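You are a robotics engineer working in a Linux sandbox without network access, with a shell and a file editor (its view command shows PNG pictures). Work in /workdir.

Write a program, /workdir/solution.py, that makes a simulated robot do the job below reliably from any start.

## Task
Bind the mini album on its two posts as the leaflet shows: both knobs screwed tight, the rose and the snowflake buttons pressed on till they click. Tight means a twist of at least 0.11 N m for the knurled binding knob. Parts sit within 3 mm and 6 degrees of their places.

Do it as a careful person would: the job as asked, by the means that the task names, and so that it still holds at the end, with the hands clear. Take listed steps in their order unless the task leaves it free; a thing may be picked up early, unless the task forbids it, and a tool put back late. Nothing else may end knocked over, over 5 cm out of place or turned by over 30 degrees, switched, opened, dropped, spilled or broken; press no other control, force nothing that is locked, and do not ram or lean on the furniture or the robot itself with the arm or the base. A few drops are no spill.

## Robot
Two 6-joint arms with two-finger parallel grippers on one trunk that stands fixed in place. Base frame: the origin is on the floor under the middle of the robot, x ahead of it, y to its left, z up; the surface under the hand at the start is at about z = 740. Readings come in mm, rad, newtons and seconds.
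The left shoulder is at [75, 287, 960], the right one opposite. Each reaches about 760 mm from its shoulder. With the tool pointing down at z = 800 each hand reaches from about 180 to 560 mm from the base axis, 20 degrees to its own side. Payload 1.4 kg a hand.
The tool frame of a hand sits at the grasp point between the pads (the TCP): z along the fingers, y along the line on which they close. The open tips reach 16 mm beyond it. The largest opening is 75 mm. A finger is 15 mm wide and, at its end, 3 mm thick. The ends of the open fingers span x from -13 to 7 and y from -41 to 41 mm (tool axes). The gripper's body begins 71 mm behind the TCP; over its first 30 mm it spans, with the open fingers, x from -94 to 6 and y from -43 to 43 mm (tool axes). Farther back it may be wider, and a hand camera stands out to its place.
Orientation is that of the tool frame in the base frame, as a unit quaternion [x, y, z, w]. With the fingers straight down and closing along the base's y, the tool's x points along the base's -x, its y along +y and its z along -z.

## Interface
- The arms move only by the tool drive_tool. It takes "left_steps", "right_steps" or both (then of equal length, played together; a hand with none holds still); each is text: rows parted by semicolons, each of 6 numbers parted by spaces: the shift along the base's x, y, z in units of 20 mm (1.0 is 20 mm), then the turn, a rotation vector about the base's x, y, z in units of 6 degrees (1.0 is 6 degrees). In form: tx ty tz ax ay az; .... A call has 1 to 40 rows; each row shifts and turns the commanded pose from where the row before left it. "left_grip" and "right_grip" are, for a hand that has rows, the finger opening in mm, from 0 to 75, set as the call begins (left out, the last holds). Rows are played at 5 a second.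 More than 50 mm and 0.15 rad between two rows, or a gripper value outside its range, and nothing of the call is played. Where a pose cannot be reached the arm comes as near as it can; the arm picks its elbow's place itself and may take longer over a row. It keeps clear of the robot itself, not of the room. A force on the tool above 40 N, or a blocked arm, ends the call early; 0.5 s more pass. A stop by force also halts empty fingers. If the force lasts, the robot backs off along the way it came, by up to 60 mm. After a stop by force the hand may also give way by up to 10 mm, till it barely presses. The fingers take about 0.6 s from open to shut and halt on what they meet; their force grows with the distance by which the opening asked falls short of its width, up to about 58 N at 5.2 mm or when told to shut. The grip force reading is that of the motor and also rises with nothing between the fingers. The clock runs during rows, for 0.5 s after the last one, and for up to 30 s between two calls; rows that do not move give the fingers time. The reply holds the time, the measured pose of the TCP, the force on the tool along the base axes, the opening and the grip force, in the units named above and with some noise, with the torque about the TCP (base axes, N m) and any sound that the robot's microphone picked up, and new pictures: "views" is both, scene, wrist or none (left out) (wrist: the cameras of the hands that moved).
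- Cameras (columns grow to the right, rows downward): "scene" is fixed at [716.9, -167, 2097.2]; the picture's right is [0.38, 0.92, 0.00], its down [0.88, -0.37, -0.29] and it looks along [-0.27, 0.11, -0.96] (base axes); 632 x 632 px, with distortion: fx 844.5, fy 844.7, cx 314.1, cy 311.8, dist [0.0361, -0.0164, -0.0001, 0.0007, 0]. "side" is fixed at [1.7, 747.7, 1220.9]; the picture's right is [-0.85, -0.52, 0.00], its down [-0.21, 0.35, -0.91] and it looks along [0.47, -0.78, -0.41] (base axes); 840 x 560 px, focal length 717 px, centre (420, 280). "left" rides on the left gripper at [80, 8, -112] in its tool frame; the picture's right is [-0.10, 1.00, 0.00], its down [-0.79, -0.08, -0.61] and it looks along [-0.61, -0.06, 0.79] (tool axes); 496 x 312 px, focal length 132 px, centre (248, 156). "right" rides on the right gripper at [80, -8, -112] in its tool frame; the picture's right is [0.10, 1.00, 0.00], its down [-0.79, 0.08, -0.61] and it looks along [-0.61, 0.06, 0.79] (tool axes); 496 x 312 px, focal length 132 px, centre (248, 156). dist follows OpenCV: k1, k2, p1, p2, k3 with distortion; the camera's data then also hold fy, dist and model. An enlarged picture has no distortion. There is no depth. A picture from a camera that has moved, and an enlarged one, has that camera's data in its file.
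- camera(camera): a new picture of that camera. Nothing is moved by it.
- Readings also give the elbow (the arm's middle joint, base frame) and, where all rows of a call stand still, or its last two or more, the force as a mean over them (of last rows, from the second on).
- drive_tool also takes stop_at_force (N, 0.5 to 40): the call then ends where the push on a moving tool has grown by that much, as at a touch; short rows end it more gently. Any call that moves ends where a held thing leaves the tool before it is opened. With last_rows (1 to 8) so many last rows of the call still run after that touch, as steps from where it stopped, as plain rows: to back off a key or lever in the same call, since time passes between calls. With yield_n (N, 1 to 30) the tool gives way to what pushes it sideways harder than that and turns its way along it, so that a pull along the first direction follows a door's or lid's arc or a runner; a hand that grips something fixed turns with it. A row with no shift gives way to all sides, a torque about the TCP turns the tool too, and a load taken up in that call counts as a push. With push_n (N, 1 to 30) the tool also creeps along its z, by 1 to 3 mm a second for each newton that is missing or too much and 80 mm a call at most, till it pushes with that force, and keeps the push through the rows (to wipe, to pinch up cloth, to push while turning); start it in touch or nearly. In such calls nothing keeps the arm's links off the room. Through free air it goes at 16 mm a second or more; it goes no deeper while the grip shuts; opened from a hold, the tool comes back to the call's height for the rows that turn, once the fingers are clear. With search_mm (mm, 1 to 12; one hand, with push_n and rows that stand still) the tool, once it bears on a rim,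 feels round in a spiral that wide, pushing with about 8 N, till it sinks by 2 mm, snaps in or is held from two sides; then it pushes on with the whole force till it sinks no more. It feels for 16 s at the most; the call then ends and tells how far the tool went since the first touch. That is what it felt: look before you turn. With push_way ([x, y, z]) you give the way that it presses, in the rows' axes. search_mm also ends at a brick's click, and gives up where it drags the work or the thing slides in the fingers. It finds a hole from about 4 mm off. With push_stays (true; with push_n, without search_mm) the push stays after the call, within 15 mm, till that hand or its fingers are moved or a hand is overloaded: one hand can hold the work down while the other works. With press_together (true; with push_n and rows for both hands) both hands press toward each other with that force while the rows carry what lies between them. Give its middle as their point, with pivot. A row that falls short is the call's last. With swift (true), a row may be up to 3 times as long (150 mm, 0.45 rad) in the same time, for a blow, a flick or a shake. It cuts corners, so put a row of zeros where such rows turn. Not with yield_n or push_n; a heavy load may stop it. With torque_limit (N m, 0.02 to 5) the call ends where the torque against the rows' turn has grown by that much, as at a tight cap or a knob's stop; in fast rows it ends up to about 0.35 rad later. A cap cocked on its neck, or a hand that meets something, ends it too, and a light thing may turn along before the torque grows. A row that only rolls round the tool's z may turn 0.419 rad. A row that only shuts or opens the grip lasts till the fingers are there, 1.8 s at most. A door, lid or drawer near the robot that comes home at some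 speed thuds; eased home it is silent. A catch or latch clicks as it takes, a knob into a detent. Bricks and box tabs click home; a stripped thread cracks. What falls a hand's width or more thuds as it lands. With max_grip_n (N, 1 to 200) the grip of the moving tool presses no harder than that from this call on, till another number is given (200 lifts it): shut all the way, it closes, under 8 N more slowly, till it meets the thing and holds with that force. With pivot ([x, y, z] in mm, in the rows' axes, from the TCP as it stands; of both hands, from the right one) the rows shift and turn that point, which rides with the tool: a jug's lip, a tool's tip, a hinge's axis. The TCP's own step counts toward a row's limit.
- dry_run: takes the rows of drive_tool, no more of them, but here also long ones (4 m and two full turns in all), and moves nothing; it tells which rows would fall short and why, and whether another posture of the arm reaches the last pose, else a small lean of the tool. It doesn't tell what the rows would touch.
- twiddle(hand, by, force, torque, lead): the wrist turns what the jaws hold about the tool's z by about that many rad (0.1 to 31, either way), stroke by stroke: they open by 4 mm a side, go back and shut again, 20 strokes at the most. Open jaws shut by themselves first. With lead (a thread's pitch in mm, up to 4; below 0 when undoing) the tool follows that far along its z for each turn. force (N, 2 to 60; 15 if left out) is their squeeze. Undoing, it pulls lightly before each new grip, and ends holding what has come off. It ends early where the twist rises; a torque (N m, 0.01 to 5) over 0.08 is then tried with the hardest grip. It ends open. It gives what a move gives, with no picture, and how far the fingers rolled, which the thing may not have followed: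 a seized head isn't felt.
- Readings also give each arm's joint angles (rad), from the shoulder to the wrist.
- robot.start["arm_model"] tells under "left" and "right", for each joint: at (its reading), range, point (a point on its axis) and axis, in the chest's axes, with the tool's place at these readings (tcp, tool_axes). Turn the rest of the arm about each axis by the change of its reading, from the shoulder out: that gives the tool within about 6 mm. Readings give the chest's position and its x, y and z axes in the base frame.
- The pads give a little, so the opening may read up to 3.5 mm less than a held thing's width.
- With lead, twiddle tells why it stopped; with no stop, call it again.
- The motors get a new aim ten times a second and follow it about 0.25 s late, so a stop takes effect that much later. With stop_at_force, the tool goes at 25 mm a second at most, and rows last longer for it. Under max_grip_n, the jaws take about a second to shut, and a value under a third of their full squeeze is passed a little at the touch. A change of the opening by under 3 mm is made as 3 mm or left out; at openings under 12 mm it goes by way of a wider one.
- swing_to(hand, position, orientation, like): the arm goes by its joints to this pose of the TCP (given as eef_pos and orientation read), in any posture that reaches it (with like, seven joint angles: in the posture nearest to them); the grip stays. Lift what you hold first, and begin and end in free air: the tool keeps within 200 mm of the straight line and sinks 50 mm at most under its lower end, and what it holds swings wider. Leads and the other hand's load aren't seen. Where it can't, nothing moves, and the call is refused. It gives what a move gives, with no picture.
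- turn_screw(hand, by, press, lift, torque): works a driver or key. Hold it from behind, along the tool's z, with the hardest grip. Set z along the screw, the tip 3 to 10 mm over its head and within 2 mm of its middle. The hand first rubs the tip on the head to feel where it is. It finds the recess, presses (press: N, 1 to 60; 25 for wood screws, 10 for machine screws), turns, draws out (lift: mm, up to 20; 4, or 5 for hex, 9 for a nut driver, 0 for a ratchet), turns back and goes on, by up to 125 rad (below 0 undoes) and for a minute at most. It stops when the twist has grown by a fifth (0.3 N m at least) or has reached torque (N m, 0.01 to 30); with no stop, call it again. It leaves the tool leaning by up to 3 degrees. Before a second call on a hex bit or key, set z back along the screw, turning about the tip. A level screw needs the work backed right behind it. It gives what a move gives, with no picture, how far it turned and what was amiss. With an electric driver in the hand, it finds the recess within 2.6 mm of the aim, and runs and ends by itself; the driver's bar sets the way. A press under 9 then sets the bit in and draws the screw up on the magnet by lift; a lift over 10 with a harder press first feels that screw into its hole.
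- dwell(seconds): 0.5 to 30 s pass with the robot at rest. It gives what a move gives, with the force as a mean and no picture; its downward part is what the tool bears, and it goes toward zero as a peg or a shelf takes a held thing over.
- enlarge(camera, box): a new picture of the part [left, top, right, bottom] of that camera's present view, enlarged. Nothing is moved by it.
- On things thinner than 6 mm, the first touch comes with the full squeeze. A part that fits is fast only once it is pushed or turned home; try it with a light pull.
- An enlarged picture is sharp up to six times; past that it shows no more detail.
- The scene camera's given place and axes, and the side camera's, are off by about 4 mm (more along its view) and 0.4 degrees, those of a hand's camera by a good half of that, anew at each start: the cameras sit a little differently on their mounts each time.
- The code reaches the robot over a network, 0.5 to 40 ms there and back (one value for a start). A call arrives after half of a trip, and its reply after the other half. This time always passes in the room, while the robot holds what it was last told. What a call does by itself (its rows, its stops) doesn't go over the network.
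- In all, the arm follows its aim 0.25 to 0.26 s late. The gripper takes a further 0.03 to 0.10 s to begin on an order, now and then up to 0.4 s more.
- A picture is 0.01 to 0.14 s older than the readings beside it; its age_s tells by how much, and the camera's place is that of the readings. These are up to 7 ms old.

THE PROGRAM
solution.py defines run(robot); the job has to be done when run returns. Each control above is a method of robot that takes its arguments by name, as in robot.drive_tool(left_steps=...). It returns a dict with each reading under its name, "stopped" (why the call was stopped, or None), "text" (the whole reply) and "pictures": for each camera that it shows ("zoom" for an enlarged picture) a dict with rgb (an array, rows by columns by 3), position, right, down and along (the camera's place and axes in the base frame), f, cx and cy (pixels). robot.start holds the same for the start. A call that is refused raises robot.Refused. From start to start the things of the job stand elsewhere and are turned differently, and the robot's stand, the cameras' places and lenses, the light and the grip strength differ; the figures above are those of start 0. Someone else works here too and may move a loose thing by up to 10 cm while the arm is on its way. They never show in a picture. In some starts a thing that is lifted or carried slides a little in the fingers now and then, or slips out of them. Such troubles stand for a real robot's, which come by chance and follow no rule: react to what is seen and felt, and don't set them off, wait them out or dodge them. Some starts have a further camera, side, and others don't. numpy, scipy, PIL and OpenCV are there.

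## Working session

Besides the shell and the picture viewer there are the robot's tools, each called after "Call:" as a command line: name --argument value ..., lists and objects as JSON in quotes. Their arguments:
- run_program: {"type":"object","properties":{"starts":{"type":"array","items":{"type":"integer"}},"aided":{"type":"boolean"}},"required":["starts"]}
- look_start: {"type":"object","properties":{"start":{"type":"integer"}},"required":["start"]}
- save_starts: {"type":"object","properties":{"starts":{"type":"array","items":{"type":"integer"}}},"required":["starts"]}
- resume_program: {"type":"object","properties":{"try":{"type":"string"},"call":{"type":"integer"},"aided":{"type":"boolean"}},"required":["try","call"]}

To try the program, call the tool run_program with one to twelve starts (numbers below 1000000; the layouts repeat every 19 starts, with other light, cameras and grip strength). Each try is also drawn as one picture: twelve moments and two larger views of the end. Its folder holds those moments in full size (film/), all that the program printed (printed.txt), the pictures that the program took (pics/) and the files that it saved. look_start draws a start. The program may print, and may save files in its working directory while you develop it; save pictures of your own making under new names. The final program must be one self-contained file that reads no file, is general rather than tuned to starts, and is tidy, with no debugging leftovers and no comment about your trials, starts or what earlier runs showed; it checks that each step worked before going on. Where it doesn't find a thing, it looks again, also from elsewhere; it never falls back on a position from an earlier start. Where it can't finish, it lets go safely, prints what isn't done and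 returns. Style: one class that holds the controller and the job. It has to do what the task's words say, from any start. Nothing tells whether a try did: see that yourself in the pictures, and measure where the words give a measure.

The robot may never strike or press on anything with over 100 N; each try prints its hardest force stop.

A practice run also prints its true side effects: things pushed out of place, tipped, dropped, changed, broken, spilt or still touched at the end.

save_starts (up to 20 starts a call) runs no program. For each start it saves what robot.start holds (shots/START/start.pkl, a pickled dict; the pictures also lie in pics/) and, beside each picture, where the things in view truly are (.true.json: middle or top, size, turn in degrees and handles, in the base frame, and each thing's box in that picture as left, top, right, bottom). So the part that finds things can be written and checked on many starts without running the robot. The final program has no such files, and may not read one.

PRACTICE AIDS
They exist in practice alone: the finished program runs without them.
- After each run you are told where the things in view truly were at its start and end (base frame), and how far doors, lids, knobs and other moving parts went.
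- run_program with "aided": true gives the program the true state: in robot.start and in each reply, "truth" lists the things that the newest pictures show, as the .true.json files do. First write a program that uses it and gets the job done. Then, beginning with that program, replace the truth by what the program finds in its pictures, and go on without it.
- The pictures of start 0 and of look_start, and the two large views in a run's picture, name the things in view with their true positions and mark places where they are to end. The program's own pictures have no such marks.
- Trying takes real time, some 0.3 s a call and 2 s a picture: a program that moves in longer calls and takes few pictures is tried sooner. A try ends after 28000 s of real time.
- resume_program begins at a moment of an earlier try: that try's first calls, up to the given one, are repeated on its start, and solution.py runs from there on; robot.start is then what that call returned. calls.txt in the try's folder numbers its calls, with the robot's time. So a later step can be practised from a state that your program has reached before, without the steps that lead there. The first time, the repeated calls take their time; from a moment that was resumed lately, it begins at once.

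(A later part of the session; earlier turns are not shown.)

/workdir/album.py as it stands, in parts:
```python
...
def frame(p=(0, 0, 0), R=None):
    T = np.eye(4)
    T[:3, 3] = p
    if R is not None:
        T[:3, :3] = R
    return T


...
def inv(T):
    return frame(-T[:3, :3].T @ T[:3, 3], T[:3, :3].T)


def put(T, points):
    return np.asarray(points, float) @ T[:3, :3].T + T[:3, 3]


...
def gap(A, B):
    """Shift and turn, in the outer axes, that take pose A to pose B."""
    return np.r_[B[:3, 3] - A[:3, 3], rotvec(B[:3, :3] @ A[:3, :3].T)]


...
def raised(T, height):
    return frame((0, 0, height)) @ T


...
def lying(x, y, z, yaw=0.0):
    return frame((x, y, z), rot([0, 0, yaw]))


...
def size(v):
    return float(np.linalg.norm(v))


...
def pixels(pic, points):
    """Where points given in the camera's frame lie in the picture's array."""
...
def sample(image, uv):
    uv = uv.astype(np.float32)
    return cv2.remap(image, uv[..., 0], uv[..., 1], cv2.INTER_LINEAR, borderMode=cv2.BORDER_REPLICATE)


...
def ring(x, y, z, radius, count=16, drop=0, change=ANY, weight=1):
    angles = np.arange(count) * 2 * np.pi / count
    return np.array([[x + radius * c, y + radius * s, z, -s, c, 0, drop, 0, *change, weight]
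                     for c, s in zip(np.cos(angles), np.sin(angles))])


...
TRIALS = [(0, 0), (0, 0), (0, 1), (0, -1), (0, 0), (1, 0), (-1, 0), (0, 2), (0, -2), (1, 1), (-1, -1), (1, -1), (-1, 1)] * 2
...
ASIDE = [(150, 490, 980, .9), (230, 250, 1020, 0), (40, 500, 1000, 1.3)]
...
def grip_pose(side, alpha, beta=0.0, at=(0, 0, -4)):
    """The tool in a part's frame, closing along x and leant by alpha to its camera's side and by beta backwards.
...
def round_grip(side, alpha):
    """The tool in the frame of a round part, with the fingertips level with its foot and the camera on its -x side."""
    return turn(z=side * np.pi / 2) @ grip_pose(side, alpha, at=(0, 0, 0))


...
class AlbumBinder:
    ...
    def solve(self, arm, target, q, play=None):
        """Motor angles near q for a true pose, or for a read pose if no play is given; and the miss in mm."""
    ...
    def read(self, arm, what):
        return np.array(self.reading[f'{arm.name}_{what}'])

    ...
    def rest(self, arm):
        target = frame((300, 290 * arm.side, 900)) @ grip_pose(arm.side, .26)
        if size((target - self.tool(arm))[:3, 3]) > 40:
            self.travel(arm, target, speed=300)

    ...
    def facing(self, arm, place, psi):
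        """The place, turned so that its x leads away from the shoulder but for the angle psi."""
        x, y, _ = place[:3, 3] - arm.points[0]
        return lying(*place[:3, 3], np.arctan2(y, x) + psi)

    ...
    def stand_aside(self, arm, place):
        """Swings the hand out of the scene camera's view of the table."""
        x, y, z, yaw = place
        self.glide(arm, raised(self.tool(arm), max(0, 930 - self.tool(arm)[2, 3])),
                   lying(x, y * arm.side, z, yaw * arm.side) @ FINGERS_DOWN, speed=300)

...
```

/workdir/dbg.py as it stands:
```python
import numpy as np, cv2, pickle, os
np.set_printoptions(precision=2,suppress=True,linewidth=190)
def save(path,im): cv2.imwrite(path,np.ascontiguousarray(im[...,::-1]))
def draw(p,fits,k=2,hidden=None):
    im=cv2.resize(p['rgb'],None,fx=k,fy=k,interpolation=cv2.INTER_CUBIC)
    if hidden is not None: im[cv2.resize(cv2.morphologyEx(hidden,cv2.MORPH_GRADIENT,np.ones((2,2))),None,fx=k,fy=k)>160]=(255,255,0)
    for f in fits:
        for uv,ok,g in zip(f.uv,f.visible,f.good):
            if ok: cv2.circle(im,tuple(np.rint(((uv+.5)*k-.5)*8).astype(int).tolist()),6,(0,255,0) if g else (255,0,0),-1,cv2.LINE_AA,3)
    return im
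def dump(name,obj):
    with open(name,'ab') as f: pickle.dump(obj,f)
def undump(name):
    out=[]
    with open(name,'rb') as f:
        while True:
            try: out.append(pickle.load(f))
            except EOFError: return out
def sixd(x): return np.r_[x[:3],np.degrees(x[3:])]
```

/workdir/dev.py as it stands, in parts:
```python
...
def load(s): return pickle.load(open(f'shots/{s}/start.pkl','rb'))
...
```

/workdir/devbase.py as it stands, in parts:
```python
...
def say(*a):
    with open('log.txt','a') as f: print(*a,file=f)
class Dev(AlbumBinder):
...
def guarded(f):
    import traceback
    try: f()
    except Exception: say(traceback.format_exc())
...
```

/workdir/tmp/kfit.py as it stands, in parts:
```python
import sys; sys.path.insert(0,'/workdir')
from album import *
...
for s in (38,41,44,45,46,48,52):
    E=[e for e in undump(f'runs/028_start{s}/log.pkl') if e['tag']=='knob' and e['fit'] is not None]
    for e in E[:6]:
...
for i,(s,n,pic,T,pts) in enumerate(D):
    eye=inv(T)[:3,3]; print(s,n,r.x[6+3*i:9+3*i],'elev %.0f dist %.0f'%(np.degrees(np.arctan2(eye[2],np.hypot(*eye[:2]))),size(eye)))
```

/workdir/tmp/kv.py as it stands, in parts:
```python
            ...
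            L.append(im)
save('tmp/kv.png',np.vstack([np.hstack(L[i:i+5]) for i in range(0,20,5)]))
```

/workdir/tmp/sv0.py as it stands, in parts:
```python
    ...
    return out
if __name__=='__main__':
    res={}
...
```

```bash
cd /workdir && cat > tmp/kv2.py <<'E'
import sys; sys.path.insert(0,'/workdir')
from album import *
from dbg import *
def crop(e,fit,pic,label):
    im=draw(pic,[fit],k=4)
    uv=(pixels(pic,put(fit.T,(0,0,6)))+.5)*4; k=4*pic['f']/fit.T[2,3]
    h=int(k*16); M=np.array([[200/h,0,200-uv[0]*200/h],[0,200/h,200-uv[1]*200/h]])
    im=cv2.warpAffine(im,M,(400,400),flags=cv2.INTER_CUBIC)
    cv2.putText(im,label,(3,14),0,.5,(255,255,0),1); return im
if __name__=='__main__':
  L=[]
  for s,ns in ((41,(91,92,88)),(44,(94,91)),(46,(74,)),(45,(96,100))):
    for e in undump(f'runs/028_start{s}/log.pkl'):
        if e['n'] in ns:
            pic=dict(e['pic'],rgb=cv2.imdecode(e['pic']['rgb'],1))
            L.append(crop(e,e['fit'],pic,f"{s}/{e['n']} {e['tag']} {e['fit'].share:.2f}"))
  save('tmp/kv.png',np.vstack([np.hstack(L[i:i+4]) for i in range(0,8,4)]))
E
python tmp/kv2.py
```

```text
(no output)
```

View /workdir/tmp/kv.png

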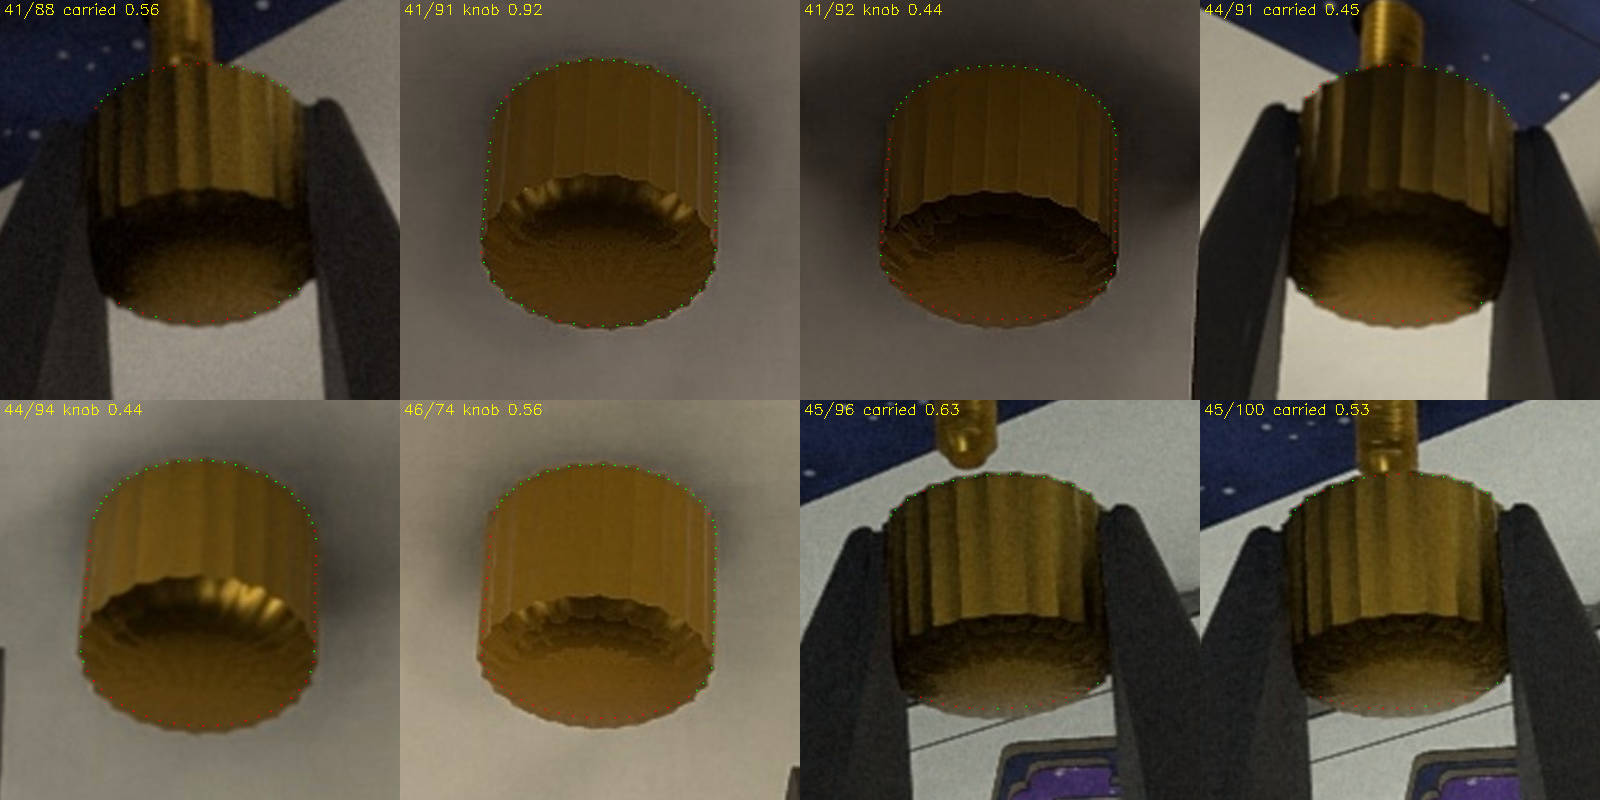

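```bash
cd /workdir && cat > tmp/kfit2.py <<'E'
import sys; sys.path.insert(0,'/workdir')
from album import *
from dbg import *
from scipy.optimize import least_squares
D=[]
for s in (38,41,44,45,46,48,52):
    E=[e for e in undump(f'runs/028_start{s}/log.pkl') if e['tag']=='knob' and e['fit'] is not None]
    for e in E[:8]:
        pic=dict(e['pic'],rgb=cv2.imdecode(e['pic']['rgb'],1)); T=e['fit'].T
        w=cv2.GaussianBlur(pic['rgb'].astype(np.float32),(0,0),.6); w=w[...,0]-w[...,2]
        c=pixels(pic,put(T,(0,0,6))); k=pic['f']/T[2,3]
        pts=[]
        for a in np.arange(72)*np.pi/36:
            r=np.arange(8,14,.05)*k; line=c+np.outer(r,[np.cos(a),np.sin(a)])
            p=sample(w,line[None])[0]; g=p[:-8]-p[8:]
            i=g.argmax()
            if g[i]>8: pts.append(line[i+4])
        if len(pts)>55: D.append((s,e['n'],pic,T,np.array(pts)))
print(len(D))
a=np.arange(180)*np.pi/90; N=np.c_[np.cos(a),np.sin(a)]
def resid(prof,pic,T,pts):
    uv=pixels(pic,put(T,np.vstack([ring(0,0,z,r,96)[:,:3] for r,z in prof])))
    return ((pts@N.T)-(uv@N.T).max(0)).max(1)/(pic['f']/T[2,3])
def prof(p): return [(p[0],0),(p[0],p[1]),(p[2],p[3]),(p[4],p[5])]
def f(x):
    out=[]
    for i,(s,n,pic,T,pts) in enumerate(D):
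        d=x[6+3*i:9+3*i]; out+= [resid(prof(x),pic,T@frame(d),pts),[d[2]/(5 if size(T[:3,3])<155 else 100)]]
    return np.concatenate(out)
from scipy.sparse import lil_matrix
x0=np.r_[9.1,11,7.8,12.8,5,14,np.zeros(3*len(D))]
S=lil_matrix((len(f(x0)),len(x0))); r0=0
for i,d in enumerate(D):
    n=len(d[4])+1; S[r0:r0+n,:6]=1; S[r0:r0+n,6+3*i:9+3*i]=1; r0+=n
r=least_squares(f,x0,loss='soft_l1',f_scale=.15,jac_sparsity=S,max_nfev=200)
print(r.x[:6]); print(np.median(np.abs(r.fun)),np.percentile(np.abs(r.fun),90))
for i,(s,n,pic,T,pts) in enumerate(D):
    eye=inv(T)[:3,3]; print(s,n,r.x[6+3*i:9+3*i],'elev %.0f dist %.0f'%(np.degrees(np.arctan2(eye[2],np.hypot(*eye[:2]))),size(eye)))
E
time python tmp/kfit2.py; grep -h "shut" runs/028_start*/log.txt | grep -v miss | head -30; python - <<'E'
import json,glob
for t in json.load(open(glob.glob('/workdir/shots/0/pics/*scene.true.json')[0])): 
    if isinstance(t,dict) and ('knob' in t['name'] or 'button' in t['name'] or 'rose' in t['name']): print(t)
E
```

```text
53
[ 8.78 11.38  8.95  0.8   8.31 11.91]
0.07756736238077401 0.21444571624436345
38 93 [-0.56 -0.07  0.37] elev 45 dist 179
38 94 [-0.61 -0.01  0.3 ] elev 40 dist 160
38 95 [-1.43 -0.13  0.78] elev 34 dist 149
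38 96 [-1.39 -0.16  0.81] elev 34 dist 147
38 103 [-1.81 -0.15  2.02] elev 49 dist 183
38 104 [-1.28 -0.1   1.11] elev 44 dist 161
38 105 [-2.07 -0.24  1.62] elev 39 dist 149
38 106 [-2.11 -0.22  1.65] elev 39 dist 148
41 84 [-1.35  0.11  1.19] elev 45 dist 163
41 85 [-2.45  0.06  1.95] elev 39 dist 151
41 90 [-1.98 -0.11  2.24] elev 50 dist 176
41 91 [-1.99 -0.05  1.77] elev 44 dist 159
41 92 [-3.06 -0.22  2.38] elev 38 dist 149
41 93 [-3.23 -0.17  2.59] elev 38 dist 149
41 94 [-1.23 -0.12  1.36] elev 49 dist 178
44 85 [-1.19 -0.09  1.26] elev 50 dist 187
44 86 [-1.64 -0.2   1.51] elev 44 dist 166
44 87 [-1.76 -0.2   1.37] elev 39 dist 157
44 88 [-2.04 -0.24  1.62] elev 39 dist 153
44 93 [-1.66 -0.12  1.95] elev 50 dist 182
44 94 [-3.74 -0.07  3.65] elev 44 dist 166
44 95 [-3.37  0.    3.27] elev 44 dist 165
44 97 [-1.95 -0.2   2.34] elev 50 dist 185
45 89 [-0.69  0.09  0.48] elev 42 dist 174
45 90 [-1.84  0.08  1.19] elev 35 dist 159
45 91 [-2.66  0.11  1.47] elev 29 dist 148
45 128 [-1.2   0.06  0.83] elev 41 dist 172
45 129 [-1.61  0.09  1.07] elev 35 dist 157
45 130 [-2.23  0.08  1.26] elev 29 dist 149
45 139 [-1.67 -0.02  1.4 ] elev 43 dist 174
45 140 [-1.77  0.02  1.28] elev 37 dist 160
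46 73 [-2.41 -0.07  2.04] elev 42 dist 177
46 74 [-3.87 -0.42  2.86] elev 36 dist 159
46 75 [-3.83 -0.4   2.84] elev 36 dist 159
46 77 [-2.87 -0.04  2.49] elev 42 dist 177
46 78 [-3.72 -0.4   2.79] elev 36 dist 159
46 79 [-3.58 -0.42  2.69] elev 36 dist 159
46 81 [-2.6  -0.1   2.32] elev 42 dist 177
46 82 [-4.01 -0.46  3.01] elev 36 dist 158
48 93 [-1.72 -0.15  2.07] elev 51 dist 182
48 94 [-1.37 -0.09  1.25] elev 45 dist 161
48 95 [-2.31 -0.07  1.93] elev 40 dist 150
48 96 [-2.01 -0.08  1.63] elev 40 dist 150
48 97 [-1.47 -0.07  1.75] elev 50 dist 182
48 98 [-1.86 -0.08  1.7 ] elev 44 dist 162
48 99 [-2.39 -0.11  1.98] elev 40 dist 149
48 100 [-2.21 -0.05  1.85] elev 40 dist 149
52 91 [-1.1  -0.    1.19] elev 50 dist 181
52 92 [-1.26 -0.13  1.11] elev 45 dist 161
52 93 [-1.81 -0.13  1.45] elev 39 dist 148
52 98 [-1.24 -0.03  1.19] elev 47 dist 178
52 99 [-0.88 -0.01  0.6 ] elev 41 dist 159
52 100 [-2.18 -0.03  1.54] elev 35 dist 147
   shut w=16.7
   shut w=17.1
   shut w=23.8
   shut w=15.0
   shut w=14.6
   shut w=14.6
   shut w=16.8
   shut w=16.8
   shut w=16.6
   shut w=16.6
   shut w=17.0
   shut w=17.0
   shut w=17.0
   shut w=17.0
   shut w=17.0
   shut w=17.0
   shut w=17.0
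   shut w=17.2
   shut w=16.6
   shut w=23.5
   shut w=15.0
   shut w=15.0
   shut w=17.3
   shut w=16.9
   shut w=23.4
   shut w=14.8
   shut w=14.8
real	0m37.714s
user	0m37.612s
sys	0m0.281s
```

```bash
cd /workdir && awk '/===== knob/{f=1} f' runs/028_start45/log.txt | grep -v "aim miss" | head -120 | cut -c1-150
```

```text
===== knob t=768 wall=1056 cpu=109 calls=438 16:17
   plan leans=[30.  0.] cost=1.21 relay=0
[89] knob left 1.00 24 [-1.45 -1.58  0.4   0.   -0.    0.  ]
[90] knob left 0.84 20 [ 0.08 -0.01  1.39  0.   -0.    0.  ]
   touch miss=[-0.45  0.55  0.2  -0.05 -0.02  0.04]
[91] knob left 0.79 15 [ 0.19 -0.74  0.06  0.    0.    0.  ]
   at miss=[ 0.88 -0.67 -0.01  0.    0.    0.  ]
   shut w=16.6
[92] carried left 0.68 8 [-1.2  0.1 -0.  -0.  -0.  -0. ]
[93] jig left 0.68 60 [ 0.32  0.75 -0.18  0.3  -0.16  0.29]
[94] jig left 0.69 58 [ 0.38  0.83 -0.34  0.28 -0.16  0.2 ]
[95] jig left 0.78 61 [ 0.45  0.74 -0.56  0.19 -0.1   0.18]
[96] carried left 0.63 7 [ 0.01 -0.03 -0.   -0.   -0.   -0.  ]
[97] cover left 0.87 79 [-1.52 -0.61 -0.15  0.01 -0.01 -0.03]
   dip miss=[-0.19  0.37 -0.    0.65 -0.29  0.27] at=[ 0.55 -0.87] z=0.18
[98] carried left 0.53 7 [ 0.06 -0.09 -0.   -0.   -0.    0.  ]
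[99] cover left 0.93 76 [-0.7  -0.33  0.63 -0.03 -0.04  0.08]
   dip miss=[-0.15  0.31 -0.    0.27 -0.21  0.08] at=[ 0.45 -0.67] z=-0.67
[100] carried left 0.53 6 [-0.13  0.16 -0.   -0.   -0.   -0.  ]
[101] cover left 0.88 79 [-0.83 -0.2   0.38  0.01 -0.07 -0.01]
   dip miss=[-0.49  0.6  -0.    0.4  -0.21  0.23] at=[ 0.71 -0.95] z=-0.1
[102] carried left 0.61 7 [-0.28 -0.18 -0.    0.   -0.    0.  ]
[103] cover left 0.89 80 [-0.45 -0.18  0.25 -0.01 -0.07  0.07]
   dip miss=[-0.18 -0.01 -0.    0.26 -0.47  0.25] at=[ 0.13 -0.58] z=0.0
[104] carried left 0.62 8 [-0.   -0.07 -0.   -0.   -0.   -0.  ]
[105] cover left 0.90 75 [-0.71 -0.4   0.39 -0.01 -0.03  0.02]
   dip miss=[-0.51  0.25 -0.    0.76 -0.22  0.33] at=[ 0.99 -0.29] z=-0.19
[106] carried left 0.53 7 [ 0.07  0.3   0.   -0.   -0.   -0.  ]
[107] cover left 0.89 77 [-0.49 -0.41  0.85 -0.05 -0.06  0.03]
   dip miss=[-0.1   0.08 -0.    0.63 -0.82  0.18] at=[0.66 0.32] z=-0.8
[108] carried left 0.50 6 [-0.73 -0.28  0.   -0.   -0.   -0.  ]
[109] cover left 0.89 81 [-0.46 -0.36  0.39 -0.   -0.07 -0.08]
   dip miss=[-0.73  0.19 -0.    0.85 -0.23  0.48] at=[1.72 0.08] z=0.07
[110] carried left 0.63 7 [-0.53 -0.04 -0.   -0.   -0.    0.  ]
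[111] cover left 0.88 75 [-0.21 -0.5   0.65 -0.03 -0.1  -0.04]
   dip miss=[-0.34 -0.33 -0.    0.45 -0.57  0.15] at=[0.63 0.26] z=-0.11
[112] carried left 0.71 8 [-0.05 -0.05 -0.   -0.   -0.    0.  ]
[113] cover left 0.89 76 [-0.34 -0.34  0.37 -0.01 -0.03 -0.04]
   dip miss=[-0.14  0.13 -0.    0.94 -0.67  0.56] at=[ 1.77 -0.84] z=0.21
[114] carried left 0.58 5 [ 0.06 -0.12 -0.    0.   -0.   -0.  ]
[115] cover left 0.93 74 [-0.08 -0.67  0.59 -0.03 -0.08 -0.13]
   dip miss=[ 0.19 -0.47 -0.    0.7  -0.49  0.54] at=[1.25 0.76] z=0.07
[116] carried left 0.62 7 [-0.02 -0.08 -0.   -0.   -0.    0.  ]
[117] cover left 0.91 73 [-0.01 -0.79  0.86 -0.06 -0.09 -0.14]
   dip miss=[ 0.59  0.11 -0.    1.01 -0.85  0.83] at=[ 0.49 -0.35] z=-0.34
[118] carried left 0.49 6 [-0.22 -0.01  0.   -0.   -0.    0.  ]
[119] cover left 0.89 81 [ 0.07 -0.4   0.37 -0.01 -0.08 -0.16]
   dip miss=[-1.    0.66 -0.    1.32 -0.48  0.78] at=[ 2.22 -1.62] z=0.09
[120] carried left 0.50 6 [-0.15  0.04 -0.    0.   -0.    0.  ]
[121] cover left 0.91 77 [ 0.07 -0.64  0.39 -0.01 -0.06 -0.17]
   dip miss=[-0.24  0.15 -0.    0.72 -0.96  0.63] at=[ 2.38 -0.28] z=-0.17
[122] carried left 0.50 5 [-0.22  0.04  0.   -0.   -0.   -0.  ]
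[123] cover left 0.94 78 [ 0.05 -0.66  0.32 -0.01 -0.06 -0.23]
   dip miss=[-0.29  0.65 -0.    0.96 -0.65  0.87] at=[ 1.58 -0.78] z=-0.08
[124] carried left 0.63 7 [-0.25  0.08  0.    0.   -0.   -0.  ]
[125] cover left 0.91 77 [ 0.49 -0.81  0.7  -0.02 -0.1  -0.2 ]
   dip miss=[-0.59  0.23 -0.    0.91 -0.46  0.55] at=[2.19 0.13] z=-0.33
[126] carried left 0.47 6 [-0.34 -0.17  0.    0.    0.   -0.  ]
[127] cover left 0.90 76 [ 0.51 -0.8   0.95 -0.07 -0.11 -0.22]
   dip miss=[ 0.34  0.29 -0.    0.77 -1.28  0.64] at=[ 3.09 -0.48] z=-0.29
   plan leans=[30.  0.] cost=1.2 relay=0
[128] knob left 0.97 23 [ 1.23  3.31  0.83  0.   -0.    0.  ]
[129] knob left 0.85 21 [-0.47 -0.07  1.48  0.    0.    0.  ]
   touch miss=[-1.16  0.8   0.44  0.04 -0.05 -0.24]
[130] knob left 0.85 18 [ 0.6   0.2   0.06  0.   -0.    0.  ]
   at miss=[1.9  0.75 0.   0.   0.   0.  ]
   shut w=16.6
[131] carried left 0.69 8 [-0.98  0.03 -0.   -0.   -0.    0.  ]
[132] jig left 0.70 60 [-0.12  0.03  0.19  0.22 -0.12  0.19]
[133] jig left 0.72 62 [-0.23 -0.06  0.07  0.23 -0.14  0.19]
[134] carried left 0.53 7 [ 0.05 -0.05 -0.   -0.   -0.   -0.  ]
[135] cover left 0.87 80 [-0.19 -0.56 -0.09 -0.02  0.03 -0.26]
   dip miss=[ 0.62 -0.07 -0.    0.39 -1.06  0.25] at=[-1.17  0.24] z=-2.74
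   stroke turns=0.11 angle=-79.84 w=16.6 stop=0 at=[ 1.55 -1.59  0.47]
   stroke turns=0.33 angle=-79.82 w=17.0 stop=0 at=[ 1.57 -1.49  0.23]
   stroke turns=0.55 angle=-79.96 w=17.0 stop=0 at=[ 1.32 -1.3  -1.08]
   stroke turns=0.77 angle=-80.17 w=17.0 stop=0 at=[ 1.44 -1.11 -0.82]
   stroke turns=1.0 angle=-80.01 w=16.6 stop=0 at=[ 1.24 -0.31 -1.  ]
   stroke turns=1.22 angle=-80.15 w=17.0 stop=0 at=[ 1.62 -0.91 -0.76]
   stroke turns=1.44 angle=-79.8 w=17.3 stop=0 at=[ 0.71 -0.44 -1.91]
   stroke turns=1.66 angle=-79.47 w=17.0 stop=0 at=[ 0.96 -0.42 -1.14]
   stroke turns=1.88 angle=-79.88 w=16.6 stop=0 at=[ 0.16 -0.42 -2.36]
   stroke turns=2.11 angle=-79.91 w=17.0 stop=0 at=[ 1.17 -0.65 -1.24]
   stroke turns=2.33 angle=-79.89 w=17.3 stop=0 at=[ 1.36 -0.93 -1.62]
   stroke turns=2.55 angle=-80.04 w=17.0 stop=0 at=[ 1.13 -0.97 -2.61]
   stroke turns=2.77 angle=-80.08 w=17.0 stop=0 at=[ 0.86 -0.5  -2.07]
   stroke turns=2.99 angle=-79.82 w=16.6 stop=0 at=[ 0.64 -0.44 -2.6 ]
   stroke turns=3.22 angle=-79.79 w=17.0 stop=0 at=[ 0.65  0.1  -2.7 ]
   stroke turns=3.44 angle=-79.61 w=17.3 stop=0 at=[ 1.09 -0.67 -1.92]
   stroke turns=3.66 angle=-79.83 w=17.0 stop=0 at=[ 0.59  0.42 -2.21]
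   stroke turns=3.88 angle=-80.19 w=16.6 stop=0 at=[ 1.   -0.77 -1.02]
   stroke turns=4.1 angle=-79.38 w=17.0 stop=0 at=[ 0.9  -0.18 -1.73]
   stroke turns=4.32 angle=-79.7 w=17.0 stop=0 at=[ 1.21 -0.28 -1.16]
   stroke turns=4.55 angle=-79.82 w=17.0 stop=0 at=[ 0.6  -0.25 -0.81]
   stroke turns=4.77 angle=-79.75 w=16.6 stop=0 at=[ 0.77 -0.7  -0.88]
   stroke turns=4.99 angle=-79.89 w=16.6 stop=0 at=[ 1.07 -0.89  0.6 ]
   stroke turns=5.21 angle=-79.92 w=17.0 stop=0 at=[ 1.49 -0.72  0.58]
   stroke turns=5.43 angle=-79.43 w=16.6 stop=0 at=[ 1.19 -1.07  1.14]
   stroke turns=5.65 angle=-80.06 w=16.3 stop=0 at=[ 1.18 -0.54  0.2 ]
   stroke turns=5.88 angle=-79.15 w=16.6 stop=0 at=[ 1.36 -1.13  0.98]
   stroke turns=6.1 angle=-9.08 w=16.6 stop=1 at=[0.98 0.03 0.52]
   stroke turns=6.12 angle=-80.51 w=0.0 stop=0 at=[-6.53 -8.05  6.44]
   stroke turns=6.12 angle=-80.28 w=0.0 stop=0 at=[-8.13 -6.85  3.54]
   lost t=1306.2
SURVEY jig [525.41  -8.49 752.     0.     0.     0.  ] button[391  48   0 740] button[ 382 -241    0  740] rose[339  12   0 740] knob[447 -78   0 740]
   plan leans=[30.  0.] cost=1.2 relay=0
[139] knob left 1.00 24 [-1.51 -1.27  0.79  0.   -0.    0.  ]
[140] knob left 0.85 20 [-0.92  1.86  1.21 -0.   -0.    0.  ]
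   touch miss=[-0.52 -0.32  0.44 -0.07  0.05  0.11]
[141] knob left 0.77 15 [ 0.12 -1.93  0.06  0.    0.    0.  ]
   at miss=[ 0.26 -1.33 -0.    0.    0.    0.  ]
   shut w=17.0
[142] carried left 0.64 9 [-0.5  -0.02  0.   -0.   -0.    0.  ]
[143] jig left 0.68 59 [ 0.04  0.06 -0.55  0.03  0.1   0.07]
[144] jig left 0.71 62 [-0.04  0.1  -0.48  0.08  0.14  0.08]
[145] carried left 0.38 3 [-0.29  0.07 -0.    0.   -0.    0.  ]
[146] cover left 0.86 78 [ 0.04 -0.96  0.1  -0.06  0.05  0.41]
   dip miss=[-0.4  -0.48 -0.   -0.37 -0.19 -0.61] at=[ 1.32 -0.05] z=4.92
[147] carried left 0.19 3 [-3.29  0.67 -0.   -0.    0.   -0.  ]
[148] cover left 0.84 70 [ 0.27 -1.29  0.61 -0.1   0.02  0.39]
```

```bash
cd /workdir && cat > tmp/rdips.py <<'E'
import sys,re,glob,numpy as np
sys.path.insert(0,'/workdir')
from album import TRIALS
np.set_printoptions(precision=2,suppress=True,linewidth=190)
for run in sys.argv[1:]:
  for d in sorted(glob.glob(f'runs/{run}_start*')):
    for blk in open(d+'/log.txt').read().split('===== ')[1:]:
        k=blk.split()[0]
        if k not in('knob','rose','button'): continue
        for p in blk.split('plan leans')[1:3]:
            s=''
            for i,m in enumerate(re.findall(r'dip miss=\[(.*?)\] at=\[(.*?)\] z=(\S+)',p)[:5]):
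                miss=np.array(m[0].split(),float); at=np.array(m[1].split(),float); sh=np.array(TRIALS[i])*.7
                s+=' | aim %5.1f %5.1f at %5.1f %5.1f z %5.1f'%(*(sh-miss[:2]),*(at+sh),float(m[2]))
            if s: print(d[-2:],k[:3],p[2:10],s)
E
python tmp/rdips.py 028
```

```text
38 kno 25.  0.]  | aim   0.3   0.3 at   0.8   0.2 z   0.8 | aim  -0.2   0.4 at  -1.2  -0.0 z  -3.1
38 kno 20.  0.]  | aim   0.1   0.4 at  -1.4  -0.8 z  -3.1
38 ros 20.  0.]  | aim   0.5   0.1 at   1.4   0.8 z   1.1 | aim  -0.4   0.1 at  -0.8  -0.2 z  -3.4
38 but 20.  0.]  | aim  -0.3  -0.2 at   0.4   0.3 z   0.9 | aim  -0.1  -0.4 at  -0.7  -0.9 z  -3.2
41 kno 20.  0.]  | aim  -0.1  -0.2 at  -0.5  -0.1 z  -2.5
44 kno 20.  0.]  | aim  -0.1  -0.1 at  -1.2  -0.2 z  -3.1
45 kno 30.  0.]  | aim   0.2  -0.4 at   0.6  -0.9 z   0.2 | aim   0.1  -0.3 at   0.5  -0.7 z  -0.7 | aim   0.5   0.1 at   0.7  -0.2 z  -0.1 | aim   0.2  -0.7 at   0.1  -1.3 z   0.0 | aim   0.5  -0.2 at   1.0  -0.3 z  -0.2
45 kno 30.  0.]  | aim  -0.6   0.1 at  -1.2   0.2 z  -2.7
48 kno 25.  0.]  | aim   0.0  -0.3 at  -1.1  -0.6 z  -2.7
48 ros 20.  0.]  | aim  -0.2   0.1 at  -0.5   0.2 z  -3.1
48 but 20.  0.]  | aim   0.4   0.4 at   1.5   1.6 z   0.7 | aim  -0.0   0.3 at  -0.8  -0.3 z  -3.6
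48 but 20.  0.]  | aim  -0.1   0.5 at  -0.9   0.6 z  -3.1
52 kno 20.  0.]  | aim  -0.3   0.2 at  -0.9  -0.1 z  -2.7
52 kno  25. -30  | aim   0.5   0.0 at   0.8   0.2 z  -0.2 | aim   0.1   0.3 at  -0.0   1.0 z  -0.3 | aim  -0.1   1.2 at  -0.2   1.7 z  -0.4 | aim   0.5  -0.4 at   0.8  -0.1 z   0.1 | aim  -0.2   0.6 at   0.3   0.9 z  -0.2
52 ros 20.  0.]  | aim   0.1   0.6 at  -0.4   1.2 z   0.3 | aim   0.1   0.9 at  -0.9   1.2 z  -0.1 | aim   1.5   1.7 at   0.9   2.4 z  -0.3 | aim  -0.2  -0.4 at  -1.8  -0.4 z  -3.6
52 but 20.  0.]  | aim   0.4   0.5 at   0.5   1.4 z   1.1 | aim  -0.6  -0.1 at  -1.2   1.3 z  -0.3 | aim  -0.7   1.0 at  -2.0   0.7 z  -3.9
52 but 20.  0.]  | aim   0.2   0.2 at  -0.9  -0.2 z  -3.1
```

```bash
cd /workdir && cp -r src tmp/src_ctx8 && cat > solution.py <<'E'
import sys; sys.path.insert(0,'/workdir')
from devbase import *
def run(robot): guarded(lambda: go(robot))
def go(robot):
    s=Dev(robot); s.jig=lying(440,0,752)
    L,R=s.left,s.right
    def test(arm,T):
        via=raised(T,60); rows=[]; last=arm.command
        q,miss=s.solve(arm,T,np.array([np.arctan2(300-arm.side*T[1,3],T[0,3]-60),.8,1.3,.9,1.4,-1.]),np.zeros(6))
        if miss>.5: return 'x'
        for P in (via,T):
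            g=gap(last,P); rows.append(np.r_[g[:3]/20,np.degrees(g[3:])/6]); last=P
        try: r=robot.dry_run(**{arm.name+'_steps':';'.join(' '.join('%.4f'%v for v in row) for row in rows)})
        except robot.Refused as e: return 'refused %s'%e
        return 'q=%s %s'%(q[:3].round(2),r['text'][:200].replace('\n',' '))
    s.rest(L); s.rest(R)
    for tag in ('rest','aside'):
        if tag=='aside': s.stand_aside(R,ASIDE[0])
        for x in (250,300,400,500):
            for y in (0,-60,-120,-180,-240):
                say(tag,x,y,test(L,s.facing(L,frame((x,y,740)),0)@round_grip(1,.35)))
                if x>=400: say('   sheet',test(L,frame((x,y,752))@grip_pose(1,.4,.2)))
E
```

```text
(no output)
```

Call:
run_program --starts '[3]'

```text
start 3: the program ran to its end; ended at 18 s after 45 calls; force stops 0; side effects: none; picture: runs/030_start3/film.png
truly, at the start (base frame, mm): purple album page middle [402.0, 284.0, 755.0], turned -85.0 degrees; spacer strip middle [309.0, -213.0, 754.0], turned -79.0 degrees; teal album page middle [505.0, 152.0, 755.0], turned -93.0 degrees; spacer strip middle [354.0, -204.0, 754.0], turned -82.0 degrees; white album page middle [333.0, 150.0, 755.0], turned -89.0 degrees; spacer strip middle [400.0, -196.0, 754.0], turned -80.0 degrees; red album page middle [488.0, 288.0, 755.0], turned -88.0 degrees; spacer strip middle [445.0, -188.0, 754.0], turned -78.0 degrees; green album page middle [316.0, 280.0, 755.0], turned -84.0 degrees; spacer strip middle [490.0, -179.0, 754.0], turned -81.0 degrees; album front cover middle [422.0, 151.0, 756.0], turned -92.0 degrees; knurled binding knob middle [549.0, -297.0, 747.0], turned 147.0 degrees; knurled binding knob middle [263.0, -90.0, 747.0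], turned 63.0 degrees; paper rose middle [317.0, 59.0, 747.0], turned 142.0 degrees; snowflake button middle [550.0, -91.0, 744.0], turned -45.0 degrees; snowflake button middle [310.0, -81.0, 744.0], turned 43.0 degrees
truly, at the end (base frame, mm): purple album page middle [402.0, 284.0, 755.0], turned -85.0 degrees; spacer strip middle [309.0, -213.0, 754.0], turned -79.0 degrees; teal album page middle [505.0, 152.0, 755.0], turned -93.0 degrees; spacer strip middle [354.0, -204.0, 754.0], turned -82.0 degrees; white album page middle [333.0, 150.0, 755.0], turned -89.0 degrees; spacer strip middle [400.0, -196.0, 754.0], turned -80.0 degrees; red album page middle [488.0, 288.0, 755.0], turned -88.0 degrees; spacer strip middle [445.0, -188.0, 754.0], turned -78.0 degrees; green album page middle [316.0, 280.0, 755.0], turned -84.0 degrees; spacer strip middle [490.0, -179.0, 754.0], turned -81.0 degrees; album front cover middle [422.0, 151.0, 756.0], turned -92.0 degrees; knurled binding knob middle [549.0, -297.0, 747.0], turned 147.0 degrees; knurled binding knob middle [263.0, -90.0, 747.0], turned 63.0 degrees; paper rose middle [317.0, 59.0, 747.0], turned 142.0 degrees; snowflake button middle [550.0, -91.0, 744.0], turned -45.0 degrees; snowflake button middle [310.0, -81.0, 744.0], turned 43.0 degrees
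```

```bash
cd /workdir && cut -c1-230 runs/030_start3/log.txt
```

```text
rest 250 0 q=[1.01 0.5  2.19] every row is in reach
rest 250 -60 q=[1.09 0.64 1.93] every row is in reach
rest 250 -120 q=[1.15 0.8  1.64] every row is in reach
rest 250 -180 q=[1.19 0.99 1.26] left hand would fall short: row 1, 2 (row 1: the arm would meet the other arm; short by 38.0 mm and 0.035 rad; no clear posture reaches the last pose from here; it does with the tool turned by [-0.
rest 250 -240 q=[1.23 1.31 0.62] left hand would fall short: row 1, 2 (row 1: the arm would meet the other arm; short by 97.0 mm and 0.07 rad; no clear posture reaches the last pose from here; it does with the tool turned by [-0.4
rest 300 0 q=[0.9  0.58 2.05] every row is in reach
rest 300 -60 q=[0.98 0.71 1.8 ] every row is in reach
rest 300 -120 q=[1.05 0.87 1.49] every row is in reach
rest 300 -180 q=[1.11 1.08 1.08] left hand would fall short: row 1, 2 (row 1: the arm would meet the other arm; short by 33.0 mm and 0.035 rad; no clear posture reaches the last pose from here; it does with the tool turned by [-0.
rest 300 -240 x
rest 400 0 q=[0.72 0.77 1.68] every row is in reach
   sheet q=[0.73 0.68 1.85] every row is in reach
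rest 400 -60 q=[0.81 0.91 1.42] every row is in reach
   sheet q=[0.83 0.8  1.62] every row is in reach
rest 400 -120 q=[0.89 1.1  1.05] every row is in reach
   sheet q=[0.91 0.96 1.31] every row is in reach
rest 400 -180 x
   sheet q=[0.98 1.19 0.86] every row is in reach
rest 400 -240 x
   sheet x
rest 500 0 q=[0.6  1.06 1.12] every row is in reach
   sheet q=[0.59 0.94 1.35] every row is in reach
rest 500 -60 q=[0.69 1.27 0.7 ] every row is in reach
   sheet q=[0.69 1.08 1.07] every row is in reach
rest 500 -120 x
   sheet q=[0.77 1.36 0.51] left hand would fall short: row 1 (row 1: the arm can't take that pose from this posture; short by 3.0 mm and 0.0 rad; another posture of the arm reaches the last pose)
rest 500 -180 x
   sheet x
rest 500 -240 x
   sheet x
aside 250 0 q=[1.01 0.5  2.19] every row is in reach
aside 250 -60 q=[1.09 0.64 1.93] every row is in reach
aside 250 -120 q=[1.15 0.8  1.64] every row is in reach
aside 250 -180 q=[1.19 0.99 1.26] every row is in reach
aside 250 -240 q=[1.23 1.31 0.62] every row is in reach
aside 300 0 q=[0.9  0.58 2.05] every row is in reach
aside 300 -60 q=[0.98 0.71 1.8 ] every row is in reach
aside 300 -120 q=[1.05 0.87 1.49] every row is in reach
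aside 300 -180 q=[1.11 1.08 1.08] every row is in reach
aside 300 -240 x
aside 400 0 q=[0.72 0.77 1.68] every row is in reach
   sheet q=[0.73 0.68 1.85] every row is in reach
aside 400 -60 q=[0.81 0.91 1.42] every row is in reach
   sheet q=[0.83 0.8  1.62] every row is in reach
aside 400 -120 q=[0.89 1.1  1.05] every row is in reach
   sheet q=[0.91 0.96 1.31] every row is in reach
aside 400 -180 x
   sheet q=[0.98 1.19 0.86] every row is in reach
aside 400 -240 x
   sheet x
aside 500 0 q=[0.6  1.06 1.12] every row is in reach
   sheet q=[0.59 0.94 1.35] every row is in reach
aside 500 -60 q=[0.69 1.27 0.7 ] every row is in reach
   sheet q=[0.69 1.08 1.07] every row is in reach
aside 500 -120 x
   sheet q=[0.77 1.36 0.51] left hand would fall short: row 1 (row 1: the arm can't take that pose from this posture; short by 3.0 mm and 0.0 rad; another posture of the arm reaches the last pose)
aside 500 -180 x
   sheet x
aside 500 -240 x
   sheet x
```

```bash
cd /workdir && ls runs/028_start45 | grep -v "^d[0-9]" | head -30; awk '$0 ~ /12[89][0-9]\.|130[0-9]\./' runs/028_start45/calls.txt | head -12 | cut -c1-260; grep -h "stroke" runs/028_start{38,41,44,48,52}/log.txt | awk -F'turns=' '{split($2,a," "); if (a[1]>5.7) print}' | cut -c1-100
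```

```text
calls.txt
film
film.png
log.pkl
log.txt
pics
printed.txt
solution.py
state00.pkl
state01.pkl
state02.pkl
state03.pkl
state04.pkl
state05.pkl
state06.pkl
state07.pkl
state08.pkl
state09.pkl
state10.pkl
state11.pkl
675 1283.8 s drive_tool
676 1287.0 s drive_tool
677 1289.0 s drive_tool
678 1290.7 s drive_tool
679 1294.8 s drive_tool
680 1298.1 s drive_tool
681 1302.2 s drive_tool
682 1303.1 s drive_tool
683 1304.2 s drive_tool
684 1306.2 s drive_tool
   stroke turns=5.96 angle=-98.82 w=16.3 stop=0 at=[ 0.38 -0.38 -1.75]
   stroke turns=6.24 angle=-7.52 w=16.3 stop=1 at=[ 0.04 -0.52 -0.79]
   stroke turns=6.26 angle=-9.42 w=16.1 stop=1 at=[1.38 1.6  1.67]
   stroke turns=5.83 angle=-118.54 w=16.5 stop=0 at=[-1.34  0.1  -0.65]
   stroke turns=6.16 angle=-8.56 w=16.5 stop=1 at=[-0.87  0.62 -0.54]
   stroke turns=6.18 angle=-3.81 w=16.3 stop=1 at=[-0.25  1.05 -1.67]
   stroke turns=5.81 angle=-109.87 w=16.8 stop=1 at=[-0.09 -0.58  0.5 ]
   stroke turns=6.12 angle=-3.49 w=16.5 stop=1 at=[1.18 1.51 0.35]
   stroke turns=5.82 angle=-101.22 w=16.8 stop=1 at=[-0.06  0.02  0.36]
   stroke turns=6.1 angle=-2.71 w=16.3 stop=1 at=[-0.74  2.78 -2.81]
   stroke turns=5.82 angle=-107.27 w=16.6 stop=1 at=[-0.44  0.86  1.4 ]
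   stroke turns=6.12 angle=-5.78 w=16.6 stop=1 at=[-0.89  0.3  -2.6 ]
   stroke turns=5.82 angle=-113.91 w=16.2 stop=1 at=[ 1.21  1.01 -1.65]
   stroke turns=6.14 angle=-4.22 w=16.8 stop=1 at=[-0.43 -2.17  2.6 ]
   stroke turns=5.82 angle=-106.59 w=16.2 stop=1 at=[0.1  0.39 0.02]
   stroke turns=6.12 angle=-4.04 w=16.9 stop=1 at=[-1.    2.58 -2.8 ]
   stroke turns=5.84 angle=-115.83 w=16.6 stop=1 at=[ 1.63 -1.9   1.87]
   stroke turns=6.16 angle=-2.96 w=16.2 stop=1 at=[-0.28 -0.1  -1.33]
```

```bash
cd /workdir && awk '/===== button/{f++} f==2' runs/028_start38/log.txt | grep -v "aim miss" | head -70 | cut -c1-150
```

```text
===== button t=1366 wall=2509 cpu=154 calls=677 16:41
   plan leans=[40. 30.] cost=9.88 relay=0
[129] button right 0.90 35 [-2.31 -1.06 -0.16 -0.   -0.    0.  ]
[130] button right 0.90 35 [ 0.17  0.67  0.15 -0.   -0.    0.  ]
   touch miss=[ 2.65 -0.38  0.02  0.13 -0.63  0.21]
[131] button right 0.78 21 [-1.83 -0.57 -0.2  -0.    0.   -0.  ]
   at miss=[-3.16  1.91 -0.03  0.    0.    0.  ]
   touch miss=[ 2.91  1.11  0.1   0.02 -0.59  0.1 ]
[132] button right 0.69 20 [ 0.27 -0.18 -0.15 -0.   -0.   -0.  ]
   at miss=[-2.4   1.68 -0.02  0.    0.    0.  ]
   touch miss=[ 2.29  1.87 -0.18  0.3  -0.71  0.22]
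[133] button right 0.72 18 [-0.66  0.27 -0.1   0.   -0.   -0.  ]
   at miss=[-3.68  1.16 -0.05  0.    0.    0.  ]
   plan leans=[40. 30.] cost=8.85 relay=0
[134] button right 0.90 34 [ 1.98 -0.2  -0.21 -0.   -0.    0.  ]
[135] button right 0.87 30 [ 0.35  0.48 -0.05 -0.   -0.   -0.  ]
   touch miss=[ 2.85  1.02  0.09  0.02 -0.48  0.24]
[136] button right 0.69 20 [-1.77 -0.47 -0.12 -0.   -0.   -0.  ]
   at miss=[-4.33  1.35 -0.01  0.    0.    0.  ]
   touch miss=[ 1.73 -0.84  0.02  0.21 -0.23  0.16]
[137] button right 0.69 18 [-0.24 -0.51 -0.11 -0.   -0.   -0.  ]
   at miss=[-0.64  1.38 -0.04  0.    0.    0.  ]
   shut w=14.6
[138] carried right 0.70 17 [-0.68 -0.4  -0.02  0.    0.01 -0.  ]
[139] jig right 0.81 58 [ 1.13 -0.81  0.5  -0.38 -0.15 -0.11]
[140] carried right 0.60 12 [-0.71 -0.3   0.01  0.01 -0.   -0.  ]
[141] cover right 0.07 2 [ 0.94  1.52  0.02 -0.   -0.    0.59]
   plan leans=[40. 30.] cost=9.1 relay=0
[142] button right 0.91 34 [ 3.99 -3.68 -0.24 -0.   -0.   -0.  ]
[143] button right 0.88 29 [ 0.33 -0.61 -0.35  0.   -0.   -0.  ]
   touch miss=[ 2.24  1.22 -0.1   0.05 -0.28  0.04]
[144] button right 0.77 20 [-2.2  -0.01 -0.14  0.   -0.   -0.  ]
   at miss=[-4.55  1.16 -0.01  0.    0.    0.  ]
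   touch miss=[ 1.88 -0.1  -0.4   0.25 -0.6   0.25]
[145] button right 0.76 19 [-0.74  0.52 -0.11  0.   -0.   -0.  ]
   at miss=[-1.88  2.18 -0.05  0.    0.    0.  ]
   shut w=14.6
[146] carried right 0.74 17 [-0.08 -0.41 -0.05 -0.    0.02  0.  ]
[147] jig right 0.29 16 [-1.01 -8.17 -4.68  1.27  0.03  0.14]
[148] jig right 0.81 58 [ 1.12 -1.14  0.6  -0.14 -0.16 -0.19]
[149] carried right 0.86 21 [-0.37  0.26 -0.01 -0.    0.   -0.  ]
[150] cover right 1.00 41 [ 1.    1.64  0.15  0.13 -0.07  0.03]
   dip miss=[-0.24 -0.18 -0.   -0.31  0.19 -0.39] at=[1.54 1.15] z=0.87
[151] carried right 0.93 22 [ 2.22 -0.04  0.02  0.03 -0.01  0.  ]
[152] cover right 0.99 38 [-0.1   1.49 -0.35  0.06 -0.05  0.01]
   dip miss=[-0.02  0.32 -0.    0.2  -0.87 -0.76] at=[-0.14 -0.37] z=-2.94
   press f=7 F=[-1.7 -1.5  5.7] snaps=0 at=[-1.4  -1.25 -4.11]
EVENT t=1514 snap None
   press f=12 F=[-1.1 -1.2 11.1] snaps=1 at=[-3.04 -2.8  -6.18]
===== END todo [] t=1522 wall=2781 cpu=200
```

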